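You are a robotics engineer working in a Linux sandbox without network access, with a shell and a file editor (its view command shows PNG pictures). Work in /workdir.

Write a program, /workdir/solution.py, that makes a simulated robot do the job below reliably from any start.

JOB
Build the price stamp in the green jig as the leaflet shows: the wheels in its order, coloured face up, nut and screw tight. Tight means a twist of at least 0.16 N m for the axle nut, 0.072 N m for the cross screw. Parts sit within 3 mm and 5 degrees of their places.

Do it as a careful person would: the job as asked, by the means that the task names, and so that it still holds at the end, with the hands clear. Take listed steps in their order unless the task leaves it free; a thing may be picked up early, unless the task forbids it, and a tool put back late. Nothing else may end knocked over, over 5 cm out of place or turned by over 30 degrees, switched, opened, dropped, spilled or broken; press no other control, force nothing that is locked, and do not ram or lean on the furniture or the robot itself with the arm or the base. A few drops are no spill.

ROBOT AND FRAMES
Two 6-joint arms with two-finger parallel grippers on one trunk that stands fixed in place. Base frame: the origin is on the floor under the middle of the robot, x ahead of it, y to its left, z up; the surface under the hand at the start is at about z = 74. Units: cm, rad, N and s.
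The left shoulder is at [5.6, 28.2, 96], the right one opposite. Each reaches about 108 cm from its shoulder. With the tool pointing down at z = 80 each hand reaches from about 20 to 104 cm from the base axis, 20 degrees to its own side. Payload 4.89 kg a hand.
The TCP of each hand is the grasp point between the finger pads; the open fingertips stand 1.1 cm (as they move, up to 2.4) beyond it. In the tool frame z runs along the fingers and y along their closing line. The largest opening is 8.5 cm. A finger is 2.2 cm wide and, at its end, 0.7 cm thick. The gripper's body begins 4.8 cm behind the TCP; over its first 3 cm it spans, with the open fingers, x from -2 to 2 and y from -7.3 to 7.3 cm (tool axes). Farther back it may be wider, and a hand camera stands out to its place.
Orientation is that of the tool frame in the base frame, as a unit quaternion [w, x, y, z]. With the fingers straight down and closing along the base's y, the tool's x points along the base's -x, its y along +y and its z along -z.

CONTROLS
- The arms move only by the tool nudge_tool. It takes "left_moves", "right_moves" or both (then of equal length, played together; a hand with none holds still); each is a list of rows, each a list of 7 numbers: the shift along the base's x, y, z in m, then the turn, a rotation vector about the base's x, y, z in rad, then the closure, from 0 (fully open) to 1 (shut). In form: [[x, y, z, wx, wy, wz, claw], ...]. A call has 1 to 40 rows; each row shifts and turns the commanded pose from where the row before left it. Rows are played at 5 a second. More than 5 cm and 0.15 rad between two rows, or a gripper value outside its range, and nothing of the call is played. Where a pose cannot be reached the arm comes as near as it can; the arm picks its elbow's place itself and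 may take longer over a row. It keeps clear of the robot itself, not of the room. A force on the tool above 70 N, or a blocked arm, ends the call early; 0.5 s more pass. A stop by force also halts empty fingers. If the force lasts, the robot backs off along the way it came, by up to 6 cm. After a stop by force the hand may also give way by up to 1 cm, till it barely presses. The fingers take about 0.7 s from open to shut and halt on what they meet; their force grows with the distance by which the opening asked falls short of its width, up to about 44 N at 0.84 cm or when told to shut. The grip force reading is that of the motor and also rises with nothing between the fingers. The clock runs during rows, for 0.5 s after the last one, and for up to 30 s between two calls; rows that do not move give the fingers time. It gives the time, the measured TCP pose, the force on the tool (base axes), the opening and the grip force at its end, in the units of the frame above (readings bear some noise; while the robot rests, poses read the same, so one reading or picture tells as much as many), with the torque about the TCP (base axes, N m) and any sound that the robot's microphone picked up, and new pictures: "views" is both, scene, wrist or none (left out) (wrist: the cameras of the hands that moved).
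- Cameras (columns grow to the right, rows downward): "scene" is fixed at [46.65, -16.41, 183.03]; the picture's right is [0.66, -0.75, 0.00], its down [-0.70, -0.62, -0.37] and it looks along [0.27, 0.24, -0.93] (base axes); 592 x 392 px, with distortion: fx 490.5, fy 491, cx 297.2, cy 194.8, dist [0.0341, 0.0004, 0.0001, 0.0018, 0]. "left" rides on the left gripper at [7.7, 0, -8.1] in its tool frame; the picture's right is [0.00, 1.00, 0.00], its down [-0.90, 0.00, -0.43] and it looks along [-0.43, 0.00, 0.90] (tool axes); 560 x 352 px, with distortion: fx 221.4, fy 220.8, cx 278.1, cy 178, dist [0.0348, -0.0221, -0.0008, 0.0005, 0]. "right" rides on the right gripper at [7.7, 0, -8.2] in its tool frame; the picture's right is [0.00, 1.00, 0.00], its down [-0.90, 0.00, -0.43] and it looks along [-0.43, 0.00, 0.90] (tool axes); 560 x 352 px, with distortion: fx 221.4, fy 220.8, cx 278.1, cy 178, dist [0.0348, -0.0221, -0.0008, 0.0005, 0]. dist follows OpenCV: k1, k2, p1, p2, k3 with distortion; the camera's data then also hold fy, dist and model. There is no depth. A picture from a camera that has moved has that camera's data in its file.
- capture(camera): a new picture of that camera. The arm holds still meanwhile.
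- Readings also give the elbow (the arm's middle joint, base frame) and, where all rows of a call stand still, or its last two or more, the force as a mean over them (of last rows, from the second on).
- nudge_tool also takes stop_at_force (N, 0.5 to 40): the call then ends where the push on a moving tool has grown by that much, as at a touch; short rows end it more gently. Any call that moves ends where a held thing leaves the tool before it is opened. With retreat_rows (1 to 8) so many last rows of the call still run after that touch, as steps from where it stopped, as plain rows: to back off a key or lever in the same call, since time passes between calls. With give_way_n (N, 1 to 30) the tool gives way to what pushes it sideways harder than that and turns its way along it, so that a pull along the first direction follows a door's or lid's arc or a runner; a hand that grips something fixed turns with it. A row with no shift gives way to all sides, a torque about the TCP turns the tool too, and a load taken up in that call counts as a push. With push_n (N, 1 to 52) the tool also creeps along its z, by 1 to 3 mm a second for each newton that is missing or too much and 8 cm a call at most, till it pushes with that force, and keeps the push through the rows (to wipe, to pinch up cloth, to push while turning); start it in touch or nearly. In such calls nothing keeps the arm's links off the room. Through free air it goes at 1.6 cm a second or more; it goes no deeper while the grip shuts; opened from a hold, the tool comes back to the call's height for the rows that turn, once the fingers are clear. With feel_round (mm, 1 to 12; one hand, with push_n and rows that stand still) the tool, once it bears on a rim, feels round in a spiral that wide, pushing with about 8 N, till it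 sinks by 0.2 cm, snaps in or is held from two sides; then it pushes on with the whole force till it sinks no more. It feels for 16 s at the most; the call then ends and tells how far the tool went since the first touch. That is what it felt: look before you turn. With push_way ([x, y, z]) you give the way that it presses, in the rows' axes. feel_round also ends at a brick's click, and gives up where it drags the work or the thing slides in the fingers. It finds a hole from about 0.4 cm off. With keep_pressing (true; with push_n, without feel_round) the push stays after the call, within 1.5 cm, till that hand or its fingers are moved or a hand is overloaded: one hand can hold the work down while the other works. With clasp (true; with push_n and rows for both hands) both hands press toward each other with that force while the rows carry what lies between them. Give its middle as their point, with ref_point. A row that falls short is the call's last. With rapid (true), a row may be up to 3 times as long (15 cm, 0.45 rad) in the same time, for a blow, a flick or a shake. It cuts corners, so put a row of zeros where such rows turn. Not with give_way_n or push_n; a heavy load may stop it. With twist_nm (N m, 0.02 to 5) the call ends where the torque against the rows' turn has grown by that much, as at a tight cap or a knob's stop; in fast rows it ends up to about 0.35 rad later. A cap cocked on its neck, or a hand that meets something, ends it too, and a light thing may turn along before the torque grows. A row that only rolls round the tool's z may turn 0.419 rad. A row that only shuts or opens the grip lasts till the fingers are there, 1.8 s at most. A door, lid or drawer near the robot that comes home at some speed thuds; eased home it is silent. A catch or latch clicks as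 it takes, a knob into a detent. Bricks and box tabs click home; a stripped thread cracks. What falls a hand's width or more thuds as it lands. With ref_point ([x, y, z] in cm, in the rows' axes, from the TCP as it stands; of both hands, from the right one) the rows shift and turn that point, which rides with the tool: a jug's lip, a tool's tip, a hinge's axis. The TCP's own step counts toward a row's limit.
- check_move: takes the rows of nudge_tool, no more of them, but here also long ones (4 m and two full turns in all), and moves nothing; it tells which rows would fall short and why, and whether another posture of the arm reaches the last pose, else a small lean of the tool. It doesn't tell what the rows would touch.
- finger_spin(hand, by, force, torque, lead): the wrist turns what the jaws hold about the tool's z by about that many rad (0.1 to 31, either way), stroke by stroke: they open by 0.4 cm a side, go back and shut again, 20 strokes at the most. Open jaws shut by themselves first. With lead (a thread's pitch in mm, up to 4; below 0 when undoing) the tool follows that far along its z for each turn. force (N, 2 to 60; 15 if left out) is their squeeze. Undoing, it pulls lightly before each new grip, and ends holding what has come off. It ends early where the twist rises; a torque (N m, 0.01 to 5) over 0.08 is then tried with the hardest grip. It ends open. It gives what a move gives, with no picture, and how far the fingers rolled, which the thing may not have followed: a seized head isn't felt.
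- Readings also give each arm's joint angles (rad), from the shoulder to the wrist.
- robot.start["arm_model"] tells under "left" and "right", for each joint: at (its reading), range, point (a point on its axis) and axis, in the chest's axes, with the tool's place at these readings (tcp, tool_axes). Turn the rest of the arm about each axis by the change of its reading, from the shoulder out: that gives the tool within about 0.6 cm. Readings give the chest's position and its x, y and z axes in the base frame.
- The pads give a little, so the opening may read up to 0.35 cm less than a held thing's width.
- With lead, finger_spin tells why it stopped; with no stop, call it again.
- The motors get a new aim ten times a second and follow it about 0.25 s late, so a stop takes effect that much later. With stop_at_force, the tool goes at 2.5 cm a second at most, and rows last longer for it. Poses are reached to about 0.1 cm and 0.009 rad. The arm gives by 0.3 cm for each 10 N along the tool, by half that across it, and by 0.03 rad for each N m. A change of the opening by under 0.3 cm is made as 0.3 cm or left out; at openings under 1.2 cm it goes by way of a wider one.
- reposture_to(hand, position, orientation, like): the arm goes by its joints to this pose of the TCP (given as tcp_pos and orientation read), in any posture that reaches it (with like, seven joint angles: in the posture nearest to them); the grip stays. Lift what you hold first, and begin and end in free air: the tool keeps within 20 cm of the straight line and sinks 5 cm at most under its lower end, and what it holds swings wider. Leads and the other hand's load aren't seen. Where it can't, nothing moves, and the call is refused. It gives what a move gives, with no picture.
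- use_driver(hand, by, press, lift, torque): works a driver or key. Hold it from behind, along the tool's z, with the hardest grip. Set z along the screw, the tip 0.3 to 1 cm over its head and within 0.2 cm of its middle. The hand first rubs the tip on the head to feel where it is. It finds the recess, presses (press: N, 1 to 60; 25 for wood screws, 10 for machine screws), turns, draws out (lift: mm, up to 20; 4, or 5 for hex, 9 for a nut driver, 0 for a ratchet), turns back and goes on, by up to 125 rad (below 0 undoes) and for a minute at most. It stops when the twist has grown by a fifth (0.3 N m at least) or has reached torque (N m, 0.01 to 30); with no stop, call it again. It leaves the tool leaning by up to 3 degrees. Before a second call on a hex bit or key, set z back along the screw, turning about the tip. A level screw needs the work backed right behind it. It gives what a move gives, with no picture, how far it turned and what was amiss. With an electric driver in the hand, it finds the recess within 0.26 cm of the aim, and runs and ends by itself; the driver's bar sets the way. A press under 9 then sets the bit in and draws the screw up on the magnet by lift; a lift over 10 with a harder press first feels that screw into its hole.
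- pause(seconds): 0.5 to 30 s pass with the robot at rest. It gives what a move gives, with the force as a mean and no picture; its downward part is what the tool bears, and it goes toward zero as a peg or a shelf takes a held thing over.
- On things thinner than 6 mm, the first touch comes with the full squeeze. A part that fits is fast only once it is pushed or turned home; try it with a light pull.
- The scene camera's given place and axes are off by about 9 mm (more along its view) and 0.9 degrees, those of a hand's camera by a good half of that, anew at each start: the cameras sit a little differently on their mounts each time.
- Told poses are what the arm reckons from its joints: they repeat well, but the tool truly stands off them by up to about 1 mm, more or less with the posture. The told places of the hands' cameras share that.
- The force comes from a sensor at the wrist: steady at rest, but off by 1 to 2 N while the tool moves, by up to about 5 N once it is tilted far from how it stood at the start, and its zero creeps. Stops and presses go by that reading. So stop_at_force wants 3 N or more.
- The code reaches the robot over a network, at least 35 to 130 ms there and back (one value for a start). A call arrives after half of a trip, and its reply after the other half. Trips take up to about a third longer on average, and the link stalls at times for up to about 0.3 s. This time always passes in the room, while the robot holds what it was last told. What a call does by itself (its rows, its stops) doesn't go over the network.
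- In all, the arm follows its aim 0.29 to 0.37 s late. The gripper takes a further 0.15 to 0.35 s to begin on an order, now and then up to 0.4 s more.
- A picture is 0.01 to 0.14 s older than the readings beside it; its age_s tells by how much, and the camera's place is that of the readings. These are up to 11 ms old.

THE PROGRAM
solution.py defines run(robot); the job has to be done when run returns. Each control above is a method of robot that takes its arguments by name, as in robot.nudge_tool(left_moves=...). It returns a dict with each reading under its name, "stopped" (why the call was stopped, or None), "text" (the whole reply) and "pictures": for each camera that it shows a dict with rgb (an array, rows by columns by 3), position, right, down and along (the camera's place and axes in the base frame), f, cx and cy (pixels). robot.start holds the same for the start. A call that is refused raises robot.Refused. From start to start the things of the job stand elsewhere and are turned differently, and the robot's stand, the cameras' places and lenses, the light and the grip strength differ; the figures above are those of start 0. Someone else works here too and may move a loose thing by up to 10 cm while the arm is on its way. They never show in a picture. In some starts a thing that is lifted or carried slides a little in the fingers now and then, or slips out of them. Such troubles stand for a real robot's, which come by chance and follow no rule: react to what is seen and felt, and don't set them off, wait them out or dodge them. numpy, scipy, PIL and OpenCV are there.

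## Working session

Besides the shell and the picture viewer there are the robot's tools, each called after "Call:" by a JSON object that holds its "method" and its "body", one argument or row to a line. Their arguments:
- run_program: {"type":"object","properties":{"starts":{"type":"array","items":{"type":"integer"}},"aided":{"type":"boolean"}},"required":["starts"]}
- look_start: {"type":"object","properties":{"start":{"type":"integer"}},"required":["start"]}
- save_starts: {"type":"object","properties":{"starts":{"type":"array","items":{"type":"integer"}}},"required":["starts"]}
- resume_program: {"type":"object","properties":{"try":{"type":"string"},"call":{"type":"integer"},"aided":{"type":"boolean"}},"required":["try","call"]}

Start 0 reads:
t: 0.0
left_tcp_pos: [55.93, 27.18, 99.41]
left_orientation: [0.0, 0.0, 1.0, 0.0]
left_wrist_force: [0.0, 0.0, 0.0]
left_torque: [0.0, 0.0, 0.0]
left_opening: 8.51
left_gripper_force: 0.0
left_joint angles: [0.028, 0.094, 0.0, 1.861, 1.955, 1.571, 0.028]
left_elbow: [9.99, 41.2, 138.3]
right_tcp_pos: [68.66, -19.85, 98.95]
right_orientation: [0.0, 0.0, 1.0, 0.0]
right_wrist_force: [0.0, 0.0, 0.0]
right_torque: [0.0, 0.0, 0.0]
right_opening: 8.51
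right_gripper_force: 0.0
right_joint angles: [0.138, 0.428, 0.0, 1.44, 1.868, 1.571, 0.138]
right_elbow: [23.39, -38.9, 134.69]
chest position: [0.02, -0.01, 95.99]
chest axes: [[1.0, 0.0, 0.0], [0.0, 1.0, 0.0], [0.0, 0.0, 1.0]]
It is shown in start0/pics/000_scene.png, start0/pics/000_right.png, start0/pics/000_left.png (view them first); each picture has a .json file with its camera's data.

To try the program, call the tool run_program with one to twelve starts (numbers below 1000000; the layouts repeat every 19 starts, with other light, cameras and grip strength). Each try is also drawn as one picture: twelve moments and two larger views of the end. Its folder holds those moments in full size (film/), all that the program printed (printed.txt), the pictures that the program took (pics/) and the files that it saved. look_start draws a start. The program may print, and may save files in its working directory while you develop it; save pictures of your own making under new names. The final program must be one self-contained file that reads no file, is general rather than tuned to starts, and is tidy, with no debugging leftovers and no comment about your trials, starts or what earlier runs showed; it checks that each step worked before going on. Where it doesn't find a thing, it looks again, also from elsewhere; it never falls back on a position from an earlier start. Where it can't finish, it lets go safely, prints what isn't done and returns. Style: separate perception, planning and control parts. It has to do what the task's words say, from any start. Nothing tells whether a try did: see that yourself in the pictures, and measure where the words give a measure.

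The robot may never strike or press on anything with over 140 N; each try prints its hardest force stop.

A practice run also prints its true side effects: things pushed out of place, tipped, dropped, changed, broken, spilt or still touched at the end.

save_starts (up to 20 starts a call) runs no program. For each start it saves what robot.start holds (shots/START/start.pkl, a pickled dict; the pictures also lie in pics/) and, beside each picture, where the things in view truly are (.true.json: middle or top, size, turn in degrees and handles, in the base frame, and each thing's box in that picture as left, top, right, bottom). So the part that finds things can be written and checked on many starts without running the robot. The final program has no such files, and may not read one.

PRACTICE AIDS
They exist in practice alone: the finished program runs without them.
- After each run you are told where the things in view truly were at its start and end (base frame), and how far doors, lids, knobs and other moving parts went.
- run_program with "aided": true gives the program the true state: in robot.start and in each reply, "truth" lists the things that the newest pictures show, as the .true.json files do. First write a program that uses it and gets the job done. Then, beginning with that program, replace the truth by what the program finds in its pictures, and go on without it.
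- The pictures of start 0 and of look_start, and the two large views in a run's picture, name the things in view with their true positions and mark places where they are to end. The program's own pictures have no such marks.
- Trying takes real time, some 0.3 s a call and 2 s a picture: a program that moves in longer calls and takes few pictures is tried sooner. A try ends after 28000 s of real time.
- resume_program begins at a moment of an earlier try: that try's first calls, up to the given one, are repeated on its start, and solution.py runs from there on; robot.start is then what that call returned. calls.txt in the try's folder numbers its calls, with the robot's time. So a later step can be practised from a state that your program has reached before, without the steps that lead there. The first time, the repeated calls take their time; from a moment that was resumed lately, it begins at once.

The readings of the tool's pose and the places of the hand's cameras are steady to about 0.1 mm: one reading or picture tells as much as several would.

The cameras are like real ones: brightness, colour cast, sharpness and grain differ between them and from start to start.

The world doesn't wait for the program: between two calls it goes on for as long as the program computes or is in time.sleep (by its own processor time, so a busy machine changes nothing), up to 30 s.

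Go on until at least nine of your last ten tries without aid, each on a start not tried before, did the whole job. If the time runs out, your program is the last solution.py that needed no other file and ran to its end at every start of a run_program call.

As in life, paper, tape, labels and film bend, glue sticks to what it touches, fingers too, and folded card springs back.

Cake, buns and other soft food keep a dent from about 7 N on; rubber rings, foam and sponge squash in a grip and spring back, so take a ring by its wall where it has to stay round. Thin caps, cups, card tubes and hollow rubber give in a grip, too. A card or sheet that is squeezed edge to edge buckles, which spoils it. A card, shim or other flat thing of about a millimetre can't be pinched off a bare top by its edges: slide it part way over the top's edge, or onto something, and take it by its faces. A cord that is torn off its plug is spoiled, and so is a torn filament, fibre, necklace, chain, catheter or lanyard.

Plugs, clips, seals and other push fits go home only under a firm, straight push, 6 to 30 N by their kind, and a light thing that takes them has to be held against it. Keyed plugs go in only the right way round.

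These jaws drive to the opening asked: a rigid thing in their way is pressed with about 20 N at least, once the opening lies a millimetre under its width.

```bash
cd /workdir; ls -laR . | head -50; cat start0/pics/*.json; nproc; free -g; python3 -V
```

```text
.:
total 16
drwxr-xr-x  4 agent agent 4096 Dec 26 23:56 .
drwxr-xr-x 22 root  root  4096 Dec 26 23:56 ..
drwxr-xr-x  2 agent agent 4096 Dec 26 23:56 pics
drwxr-xr-x  3 agent agent 4096 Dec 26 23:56 start0

./pics:
total 8
drwxr-xr-x 2 agent agent 4096 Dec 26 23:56 .
drwxr-xr-x 4 agent agent 4096 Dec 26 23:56 ..

./start0:
total 12
drwxr-xr-x 3 agent agent 4096 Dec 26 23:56 .
drwxr-xr-x 4 agent agent 4096 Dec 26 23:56 ..
drwxr-xr-x 2 agent agent 4096 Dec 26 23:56 pics

./start0/pics:
total 932
drwxr-xr-x 2 agent agent   4096 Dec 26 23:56 .
drwxr-xr-x 3 agent agent   4096 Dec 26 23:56 ..
-rw-r--r-- 1 agent agent    272 Jan  1  1970 000_left.json
-rw-r--r-- 1 agent agent 258703 Jan  1  1970 000_left.png
-rw-r--r-- 1 agent agent    274 Jan  1  1970 000_right.json
-rw-r--r-- 1 agent agent 274443 Jan  1  1970 000_right.png
-rw-r--r-- 1 agent agent    274 Jan  1  1970 000_scene.json
-rw-r--r-- 1 agent agent 390190 Jan  1  1970 000_scene.png
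{"position": [48.28, 27.32, 107.44], "right": [-0.0001, 1.0, -0.0004], "down": [0.903, 0.0002, 0.4298], "along": [0.4298, -0.0003, -0.903], "f": 221.4, "cx": 278.1, "cy": 178.0, "fy": 220.8, "dist": [0.0348, -0.0221, -0.0008, 0.0005, 0], "model": "radial", "age_s": 0.088}{"position": [60.85, -19.86, 107.1], "right": [0.0006, 1.0, -0.0003], "down": [0.9032, -0.0005, 0.4292], "along": [0.4292, -0.0005, -0.9032], "f": 221.4, "cx": 278.1, "cy": 178.0, "fy": 220.8, "dist": [0.0348, -0.0221, -0.0008, 0.0005, 0], "model": "radial", "age_s": 0.097}{"position": [46.65, -16.41, 183.03], "right": [0.6636, -0.7481, 0.0], "down": [-0.6959, -0.6172, -0.3672], "along": [0.2747, 0.2436, -0.9301], "f": 490.5, "cx": 297.2, "cy": 194.8, "fy": 491.0, "dist": [0.0341, 0.0004, 0.0001, 0.0018, 0], "model": "radial", "age_s": 0.088}2
               total        used        free      shared  buff/cache   available
Mem:               3           0           3           0           0           3
Swap:              0           0           0
Python 3.13.15
```

View /workdir/start0/pics/000_scene.png

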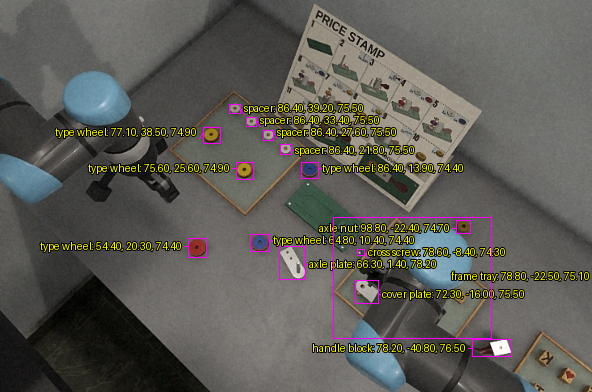

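View /workdir/start0/pics/000_right.png

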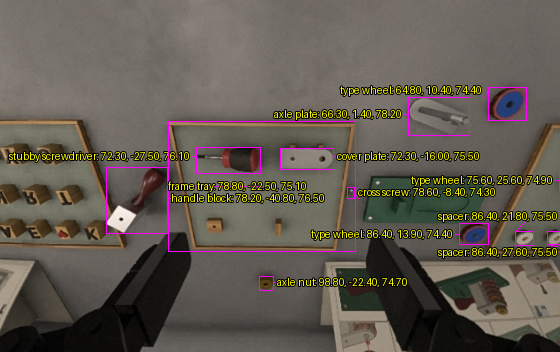

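View /workdir/start0/pics/000_left.png

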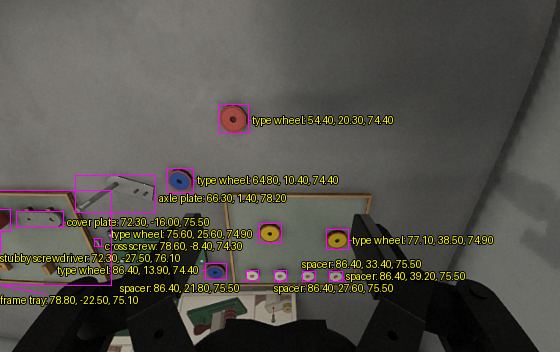

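Call:
{"method": "save_starts", "body": {
  "starts": [0,1,2,3,4,5,6,7,8,9,10,11,12,13,14,15,16,17,18]
}}

```text
shots/0: start.pkl, pics/000_scene.true.json, pics/000_right.true.json, pics/000_left.true.json
shots/1: start.pkl, pics/000_scene.true.json, pics/000_right.true.json, pics/000_left.true.json
shots/2: start.pkl, pics/000_scene.true.json, pics/000_right.true.json, pics/000_left.true.json
shots/3: start.pkl, pics/000_scene.true.json, pics/000_right.true.json, pics/000_left.true.json
shots/4: start.pkl, pics/000_scene.true.json, pics/000_right.true.json, pics/000_left.true.json
shots/5: start.pkl, pics/000_scene.true.json, pics/000_right.true.json, pics/000_left.true.json
shots/6: start.pkl, pics/000_scene.true.json, pics/000_right.true.json, pics/000_left.true.json
shots/7: start.pkl, pics/000_scene.true.json, pics/000_right.true.json, pics/000_left.true.json
shots/8: start.pkl, pics/000_scene.true.json, pics/000_right.true.json, pics/000_left.true.json
shots/9: start.pkl, pics/000_scene.true.json, pics/000_right.true.json, pics/000_left.true.json
shots/10: start.pkl, pics/000_scene.true.json, pics/000_right.true.json, pics/000_left.true.json
shots/11: start.pkl, pics/000_scene.true.json, pics/000_right.true.json, pics/000_left.true.json
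shots/12: start.pkl, pics/000_scene.true.json, pics/000_right.true.json, pics/000_left.true.json
shots/13: start.pkl, pics/000_scene.true.json, pics/000_right.true.json, pics/000_left.true.json
shots/14: start.pkl, pics/000_scene.true.json, pics/000_right.true.json, pics/000_left.true.json
shots/15: start.pkl, pics/000_scene.true.json, pics/000_right.true.json, pics/000_left.true.json
shots/16: start.pkl, pics/000_scene.true.json, pics/000_right.true.json, pics/000_left.true.json
shots/17: start.pkl, pics/000_scene.true.json, pics/000_right.true.json, pics/000_left.true.json
shots/18: start.pkl, pics/000_scene.true.json, pics/000_right.true.json, pics/000_left.true.json
```

```bash
cd /workdir; ls -R shots/0; cat shots/0/pics/000_scene.true.json; echo; cat shots/0/pics/000_right.true.json; echo; python3 -c "
import pickle
d=pickle.load(open('shots/0/start.pkl','rb'))
for k,v in d.items():
    if k=='pictures':
        for c,p in v.items(): print(c,{a:(b if a!='rgb' else b.shape) for a,b in p.items()})
    else: print(k,repr(v))
"; pip list 2>/dev/null
```

```text
shots/0:
pics
start.pkl

shots/0/pics:
000_left.json
000_left.png
000_left.true.json
000_right.json
000_right.png
000_right.true.json
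000_scene.json
000_scene.png
000_scene.true.json
{"time_s": 0.0, "things": [{"name": "axle plate", "centre": [66.3, 1.4, 78.2], "size": [7.6, 3.0, 8.5], "yaw": 71.0, "tilt": 0, "foot_top_z": [74.0, 82.5], "box": [279, 246, 305, 279]}, {"name": "handle block", "centre": [78.2, -40.8, 76.5], "size": [9.5, 2.8, 6.2], "yaw": 143.0, "tilt": 18, "foot_top_z": [72.1, 80.9], "box": [472, 339, 511, 356]}, {"name": "cover plate", "centre": [72.3, -16.0, 75.5], "size": [7.6, 3.0, 0.4], "yaw": -90.0, "tilt": 0, "foot_top_z": [75.3, 75.7], "box": [355, 280, 378, 303]}, {"name": "type wheel", "centre": [54.4, 20.3, 74.4], "size": [4.1, 3.9, 0.9], "yaw": -22.0, "tilt": 0, "foot_top_z": [74.0, 74.9], "box": [188, 238, 206, 257]}, {"name": "spacer", "centre": [86.4, 39.2, 75.5], "size": [2.6, 2.6, 0.4], "yaw": -90.0, "tilt": 0, "foot_top_z": [75.3, 75.7], "box": [229, 104, 240, 113]}, {"name": "type wheel", "centre": [86.4, 13.9, 74.4], "size": [4.1, 3.9, 0.9], "yaw": -33.0, "tilt": 0, "foot_top_z": [74.0, 74.9], "box": [301, 162, 318, 178]}, {"name": "spacer", "centre": [86.4, 33.4, 75.5], "size": [2.6, 2.6, 0.4], "yaw": -90.0, "tilt": 0, "foot_top_z": [75.3, 75.7], "box": [246, 117, 256, 126]}, {"name": "type wheel", "centre": [64.8, 10.4, 74.4], "size": [4.1, 3.9, 0.9], "yaw": -62.0, "tilt": 0, "foot_top_z": [74.0, 74.9], "box": [250, 234, 269, 251]}, {"name": "spacer", "centre": [86.4, 27.6, 75.5], "size": [2.6, 2.6, 0.4], "yaw": -90.0, "tilt": 0, "foot_top_z": [75.3, 75.7], "box": [263, 130, 273, 140]}, {"name": "type wheel", "centre": [75.6, 25.6, 74.9], "size": [4.1, 3.9, 0.9], "yaw": 166.0, "tilt": 0, "foot_top_z": [74.5, 75.4], "box": [236, 162, 253, 179]}, {"name": "spacer", "centre": [86.4, 21.8, 75.5], "size": [2.6, 2.6, 0.4], "yaw": -90.0, "tilt": 0, "foot_top_z": [75.3, 75.7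], "box": [280, 144, 291, 154]}, {"name": "type wheel", "centre": [77.1, 38.5, 74.9], "size": [4.1, 3.9, 0.9], "yaw": -127.0, "tilt": 0, "foot_top_z": [74.5, 75.4], "box": [203, 127, 220, 143]}, {"name": "axle nut", "centre": [98.8, -22.4, 74.7], "size": [2.8, 2.8, 1.4], "yaw": 62.0, "tilt": 0, "foot_top_z": [74.0, 75.4], "box": [456, 220, 470, 233]}, {"name": "cross screw", "centre": [78.6, -8.4, 74.3], "size": [0.9, 0.9, 1.8], "yaw": -65.0, "tilt": 80, "foot_top_z": [73.6, 75.1], "box": [357, 249, 364, 255]}, {"name": "stubby screwdriver", "centre": [72.3, -27.5, 76.1], "size": [9.5, 3.6, 3.3], "yaw": -90.0, "tilt": 0, "foot_top_z": [74.5, 77.8], "handles": [[72.3, -24.9, 76.1]]}, {"name": "frame tray", "centre": [78.8, -22.5, 75.1], "size": [26.0, 23.0, 2.2], "yaw": -90.0, "tilt": 0, "foot_top_z": [74.0, 76.2], "box": [333, 217, 491, 338]}]}
{"time_s": 0.0, "things": [{"name": "axle plate", "centre": [66.3, 1.4, 78.2], "size": [7.6, 3.0, 8.5], "yaw": 71.0, "tilt": 0, "foot_top_z": [74.0, 82.5], "box": [408, 97, 469, 135]}, {"name": "handle block", "centre": [78.2, -40.8, 76.5], "size": [9.5, 2.8, 6.2], "yaw": 143.0, "tilt": 18, "foot_top_z": [72.1, 80.9], "box": [106, 167, 167, 233]}, {"name": "cover plate", "centre": [72.3, -16.0, 75.5], "size": [7.6, 3.0, 0.4], "yaw": -90.0, "tilt": 0, "foot_top_z": [75.3, 75.7], "box": [280, 148, 333, 169]}, {"name": "type wheel", "centre": [54.4, 20.3, 74.4], "size": [4.1, 3.9, 0.9], "yaw": -22.0, "tilt": 0, "foot_top_z": [74.0, 74.9]}, {"name": "spacer", "centre": [86.4, 39.2, 75.5], "size": [2.6, 2.6, 0.4], "yaw": -90.0, "tilt": 0, "foot_top_z": [75.3, 75.7]}, {"name": "type wheel", "centre": [86.4, 13.9, 74.4], "size": [4.1, 3.9, 0.9], "yaw": -33.0, "tilt": 0, "foot_top_z": [74.0, 74.9], "box": [459, 223, 488, 244]}, {"name": "spacer",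 "centre": [86.4, 33.4, 75.5], "size": [2.6, 2.6, 0.4], "yaw": -90.0, "tilt": 0, "foot_top_z": [75.3, 75.7]}, {"name": "type wheel", "centre": [64.8, 10.4, 74.4], "size": [4.1, 3.9, 0.9], "yaw": -62.0, "tilt": 0, "foot_top_z": [74.0, 74.9], "box": [488, 87, 526, 120]}, {"name": "spacer", "centre": [86.4, 27.6, 75.5], "size": [2.6, 2.6, 0.4], "yaw": -90.0, "tilt": 0, "foot_top_z": [75.3, 75.7], "box": [547, 231, 565, 244]}, {"name": "type wheel", "centre": [75.6, 25.6, 74.9], "size": [4.1, 3.9, 0.9], "yaw": 166.0, "tilt": 0, "foot_top_z": [74.5, 75.4], "box": [559, 167, 579, 192]}, {"name": "spacer", "centre": [86.4, 21.8, 75.5], "size": [2.6, 2.6, 0.4], "yaw": -90.0, "tilt": 0, "foot_top_z": [75.3, 75.7], "box": [515, 231, 533, 245]}, {"name": "type wheel", "centre": [77.1, 38.5, 74.9], "size": [4.1, 3.9, 0.9], "yaw": -127.0, "tilt": 0, "foot_top_z": [74.5, 75.4]}, {"name": "axle nut", "centre": [98.8, -22.4, 74.7], "size": [2.8, 2.8, 1.4], "yaw": 62.0, "tilt": 0, "foot_top_z": [74.0, 75.4], "box": [259, 276, 273, 290]}, {"name": "cross screw", "centre": [78.6, -8.4, 74.3], "size": [0.9, 0.9, 1.8], "yaw": -65.0, "tilt": 80, "foot_top_z": [73.6, 75.1], "box": [347, 187, 354, 198]}, {"name": "stubby screwdriver", "centre": [72.3, -27.5, 76.1], "size": [9.5, 3.6, 3.3], "yaw": -90.0, "tilt": 0, "foot_top_z": [74.5, 77.8], "handles": [[72.3, -24.9, 76.1]], "box": [196, 147, 260, 173]}, {"name": "frame tray", "centre": [78.8, -22.5, 75.1], "size": [26.0, 23.0, 2.2], "yaw": -90.0, "tilt": 0, "foot_top_z": [74.0, 76.2], "box": [168, 121, 355, 251]}]}
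stopped None
text 't: 0.0\nleft_tcp_pos: [55.93, 27.18, 99.41]\nleft_orientation: [0.0, 0.0, 1.0, 0.0]\nleft_wrist_force: [0.0, 0.0, 0.0]\nleft_torque: [0.0, 0.0, 0.0]\nleft_opening: 8.51\nleft_gripper_force: 0.0\nleft_joint angles: [0.028, 0.094, 0.0, 1.861, 1.955, 1.571, 0.028]\nleft_elbow: [9.99, 41.2, 138.3]\nright_tcp_pos: [68.66, -19.85, 98.95]\nright_orientation: [0.0, 0.0, 1.0, 0.0]\nright_wrist_force: [0.0, 0.0, 0.0]\nright_torque: [0.0, 0.0, 0.0]\nright_opening: 8.51\nright_gripper_force: 0.0\nright_joint angles: [0.138, 0.428, 0.0, 1.44, 1.868, 1.571, 0.138]\nright_elbow: [23.39, -38.9, 134.69]\nchest position: [0.02, -0.01, 95.99]\nchest axes: [[1.0, 0.0, 0.0], [0.0, 1.0, 0.0], [0.0, 0.0, 1.0]]'
t 0.0
left_tcp_pos [55.93, 27.18, 99.41]
left_orientation [0.0, 0.0, 1.0, 0.0]
left_wrist_force [0.0, 0.0, 0.0]
left_torque [0.0, 0.0, 0.0]
left_opening 8.51
left_gripper_force 0.0
left_joint angles [0.028, 0.094, 0.0, 1.861, 1.955, 1.571, 0.028]
left_elbow [9.99, 41.2, 138.3]
right_tcp_pos [68.66, -19.85, 98.95]
right_orientation [0.0, 0.0, 1.0, 0.0]
right_wrist_force [0.0, 0.0, 0.0]
right_torque [0.0, 0.0, 0.0]
right_opening 8.51
right_gripper_force 0.0
right_joint angles [0.138, 0.428, 0.0, 1.44, 1.868, 1.571, 0.138]
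right_elbow [23.39, -38.9, 134.69]
chest position [0.02, -0.01, 95.99]
chest axes [[1.0, 0.0, 0.0], [0.0, 1.0, 0.0], [0.0, 0.0, 1.0]]
scene {'position': array([ 46.65, -16.41, 183.03]), 'right': array([ 0.6636, -0.7481,  0.    ]), 'down': array([-0.6959, -0.6172, -0.3672]), 'along': array([ 0.2747,  0.2436, -0.9301]), 'f': 490.5, 'cx': 297.2, 'cy': 194.8, 'fy': 491.0, 'dist': array([0.0341, 0.0004, 0.0001, 0.0018, 0.    ]), 'model': 'radial', 'age_s': 0.088, 'rgb': (392, 592, 3)}
right {'position': array([ 60.85, -19.86, 107.1 ]), 'right': array([ 6.e-04,  1.e+00, -3.e-04]), 'down': array([ 9.032e-01, -5.000e-04,  4.292e-01]), 'along': array([ 4.292e-01, -5.000e-04, -9.032e-01]), 'f': 221.4, 'cx': 278.1, 'cy': 178.0, 'fy': 220.8, 'dist': array([ 0.0348, -0.0221, -0.0008,  0.0005,  0.    ]), 'model': 'radial', 'age_s': 0.097, 'rgb': (352, 560, 3)}
left {'position': array([ 48.28,  27.32, 107.44]), 'right': array([-1.e-04,  1.e+00, -4.e-04]), 'down': array([9.030e-01, 2.000e-04, 4.298e-01]), 'along': array([ 4.298e-01, -3.000e-04, -9.030e-01]), 'f': 221.4, 'cx': 278.1, 'cy': 178.0, 'fy': 220.8, 'dist': array([ 0.0348, -0.0221, -0.0008,  0.0005,  0.    ]), 'model': 'radial', 'age_s': 0.088, 'rgb': (352, 560, 3)}
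arm_model {'left': {'at': [0.02827, 0.09407, 0.0, 1.86122, 1.95564, 1.5708, 0.0288], 'range': [[-2.96706, 2.96706], [-1.65806, 1.95477], [0.0, 0.0], [0.03491, 2.86234], [-1.15192, 4.76475], [-2.96706, 2.96706], [-3.05433, 3.05433]], 'point': [[6.0, 42.0, 0.0], [5.61, 28.21, 0.0], [5.61, 28.21, 0.0], [9.97, 41.19, 42.31], [46.3, 40.16, 27.61], [45.94, 27.46, 27.61], [55.93, 27.18, 17.61]], 'axis': [[0.0, 0.0, -1.0], [0.0283, 0.9996, 0.0], [0.0, 0.0, 0.0], [0.0283, 0.9996, 0.0], [-0.0283, -0.9996, 0.0], [0.9996, -0.0283, 0.0003], [-0.0003, 0.0, 1.0]], 'slides': [False, False, False, False, False, False, False], 'tcp': [55.94, 27.18, 3.41], 'tool_axes': [[-1.0, -0.0005, -0.0003], [-0.0005, 1.0, 0.0], [0.0003, 0.0, -1.0]]}, 'right': {'at': [0.13701, 0.42795, 0.0, 1.44042, 1.86803, 1.57115, 0.13736], 'range': [[-2.96706, 2.96706], [-1.65806, 1.95477], [0.0, 0.0], [0.03491, 2.86234], [-1.15192, 4.76475], [-2.96706, 2.96706], [-3.05433, 3.05433]], 'point': [[6.0, -42.0, 0.0], [4.12, -28.33, 0.0], [4.12, -28.33, 0.0], [23.38, -38.9, 38.67], [60.5, -33.78, 27.17], [58.77, -21.2, 27.17], [68.67, -19.84, 17.17]], 'axis': [[0.0, 0.0, 1.0], [-0.1366, 0.9906, 0.0], [0.0, 0.0, 0.0], [-0.1366, 0.9906, 0.0], [0.1366, -0.9906, 0.0], [-0.9906, -0.1366, 0.0004], [-0.0003, -0.0003, -1.0]], 'slides': [False, False, False, False, False, False, False], 'tcp': [68.67, -19.84, 2.96], 'tool_axes': [[-1.0, 0.0003, 0.0003], [0.0003, 1.0, -0.0003], [-0.0003, -0.0003, -1.0]]}}
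```

```bash
cd /workdir; python3 -c "
import cv2, numpy as np, scipy, PIL
print(cv2.__version__, np.__version__, scipy.__version__, PIL.__version__)
import importlib
for m in ['torch','sklearn','matplotlib','numba','skimage','mujoco']:
    try: importlib.import_module(m); print(m,'yes')
    except Exception as e: print(m,'no')
"; which gcc g++ cc
mkdir -p tmp; python3 -c "
import cv2, numpy as np
im=cv2.imread('shots/0/pics/000_scene.png')
cv2.imwrite('tmp/a.png',cv2.resize(im,None,fx=3,fy=3,interpolation=cv2.INTER_CUBIC))
im=cv2.imread('shots/0/pics/000_right.png')
cv2.imwrite('tmp/b.png',cv2.resize(im,None,fx=3,fy=3,interpolation=cv2.INTER_CUBIC))
"
```

```text
4.12.0 2.3.5 1.16.1 12.3.0
torch no
sklearn no
matplotlib no
numba no
skimage no
mujoco yeswhich: no gcc in (/usr/local/sbin:/usr/local/bin:/usr/sbin:/usr/bin:/sbin:/bin)
which: no g++ in (/usr/local/sbin:/usr/local/bin:/usr/sbin:/usr/bin:/sbin:/bin)
which: no cc in (/usr/local/sbin:/usr/local/bin:/usr/sbin:/usr/bin:/sbin:/bin)
```

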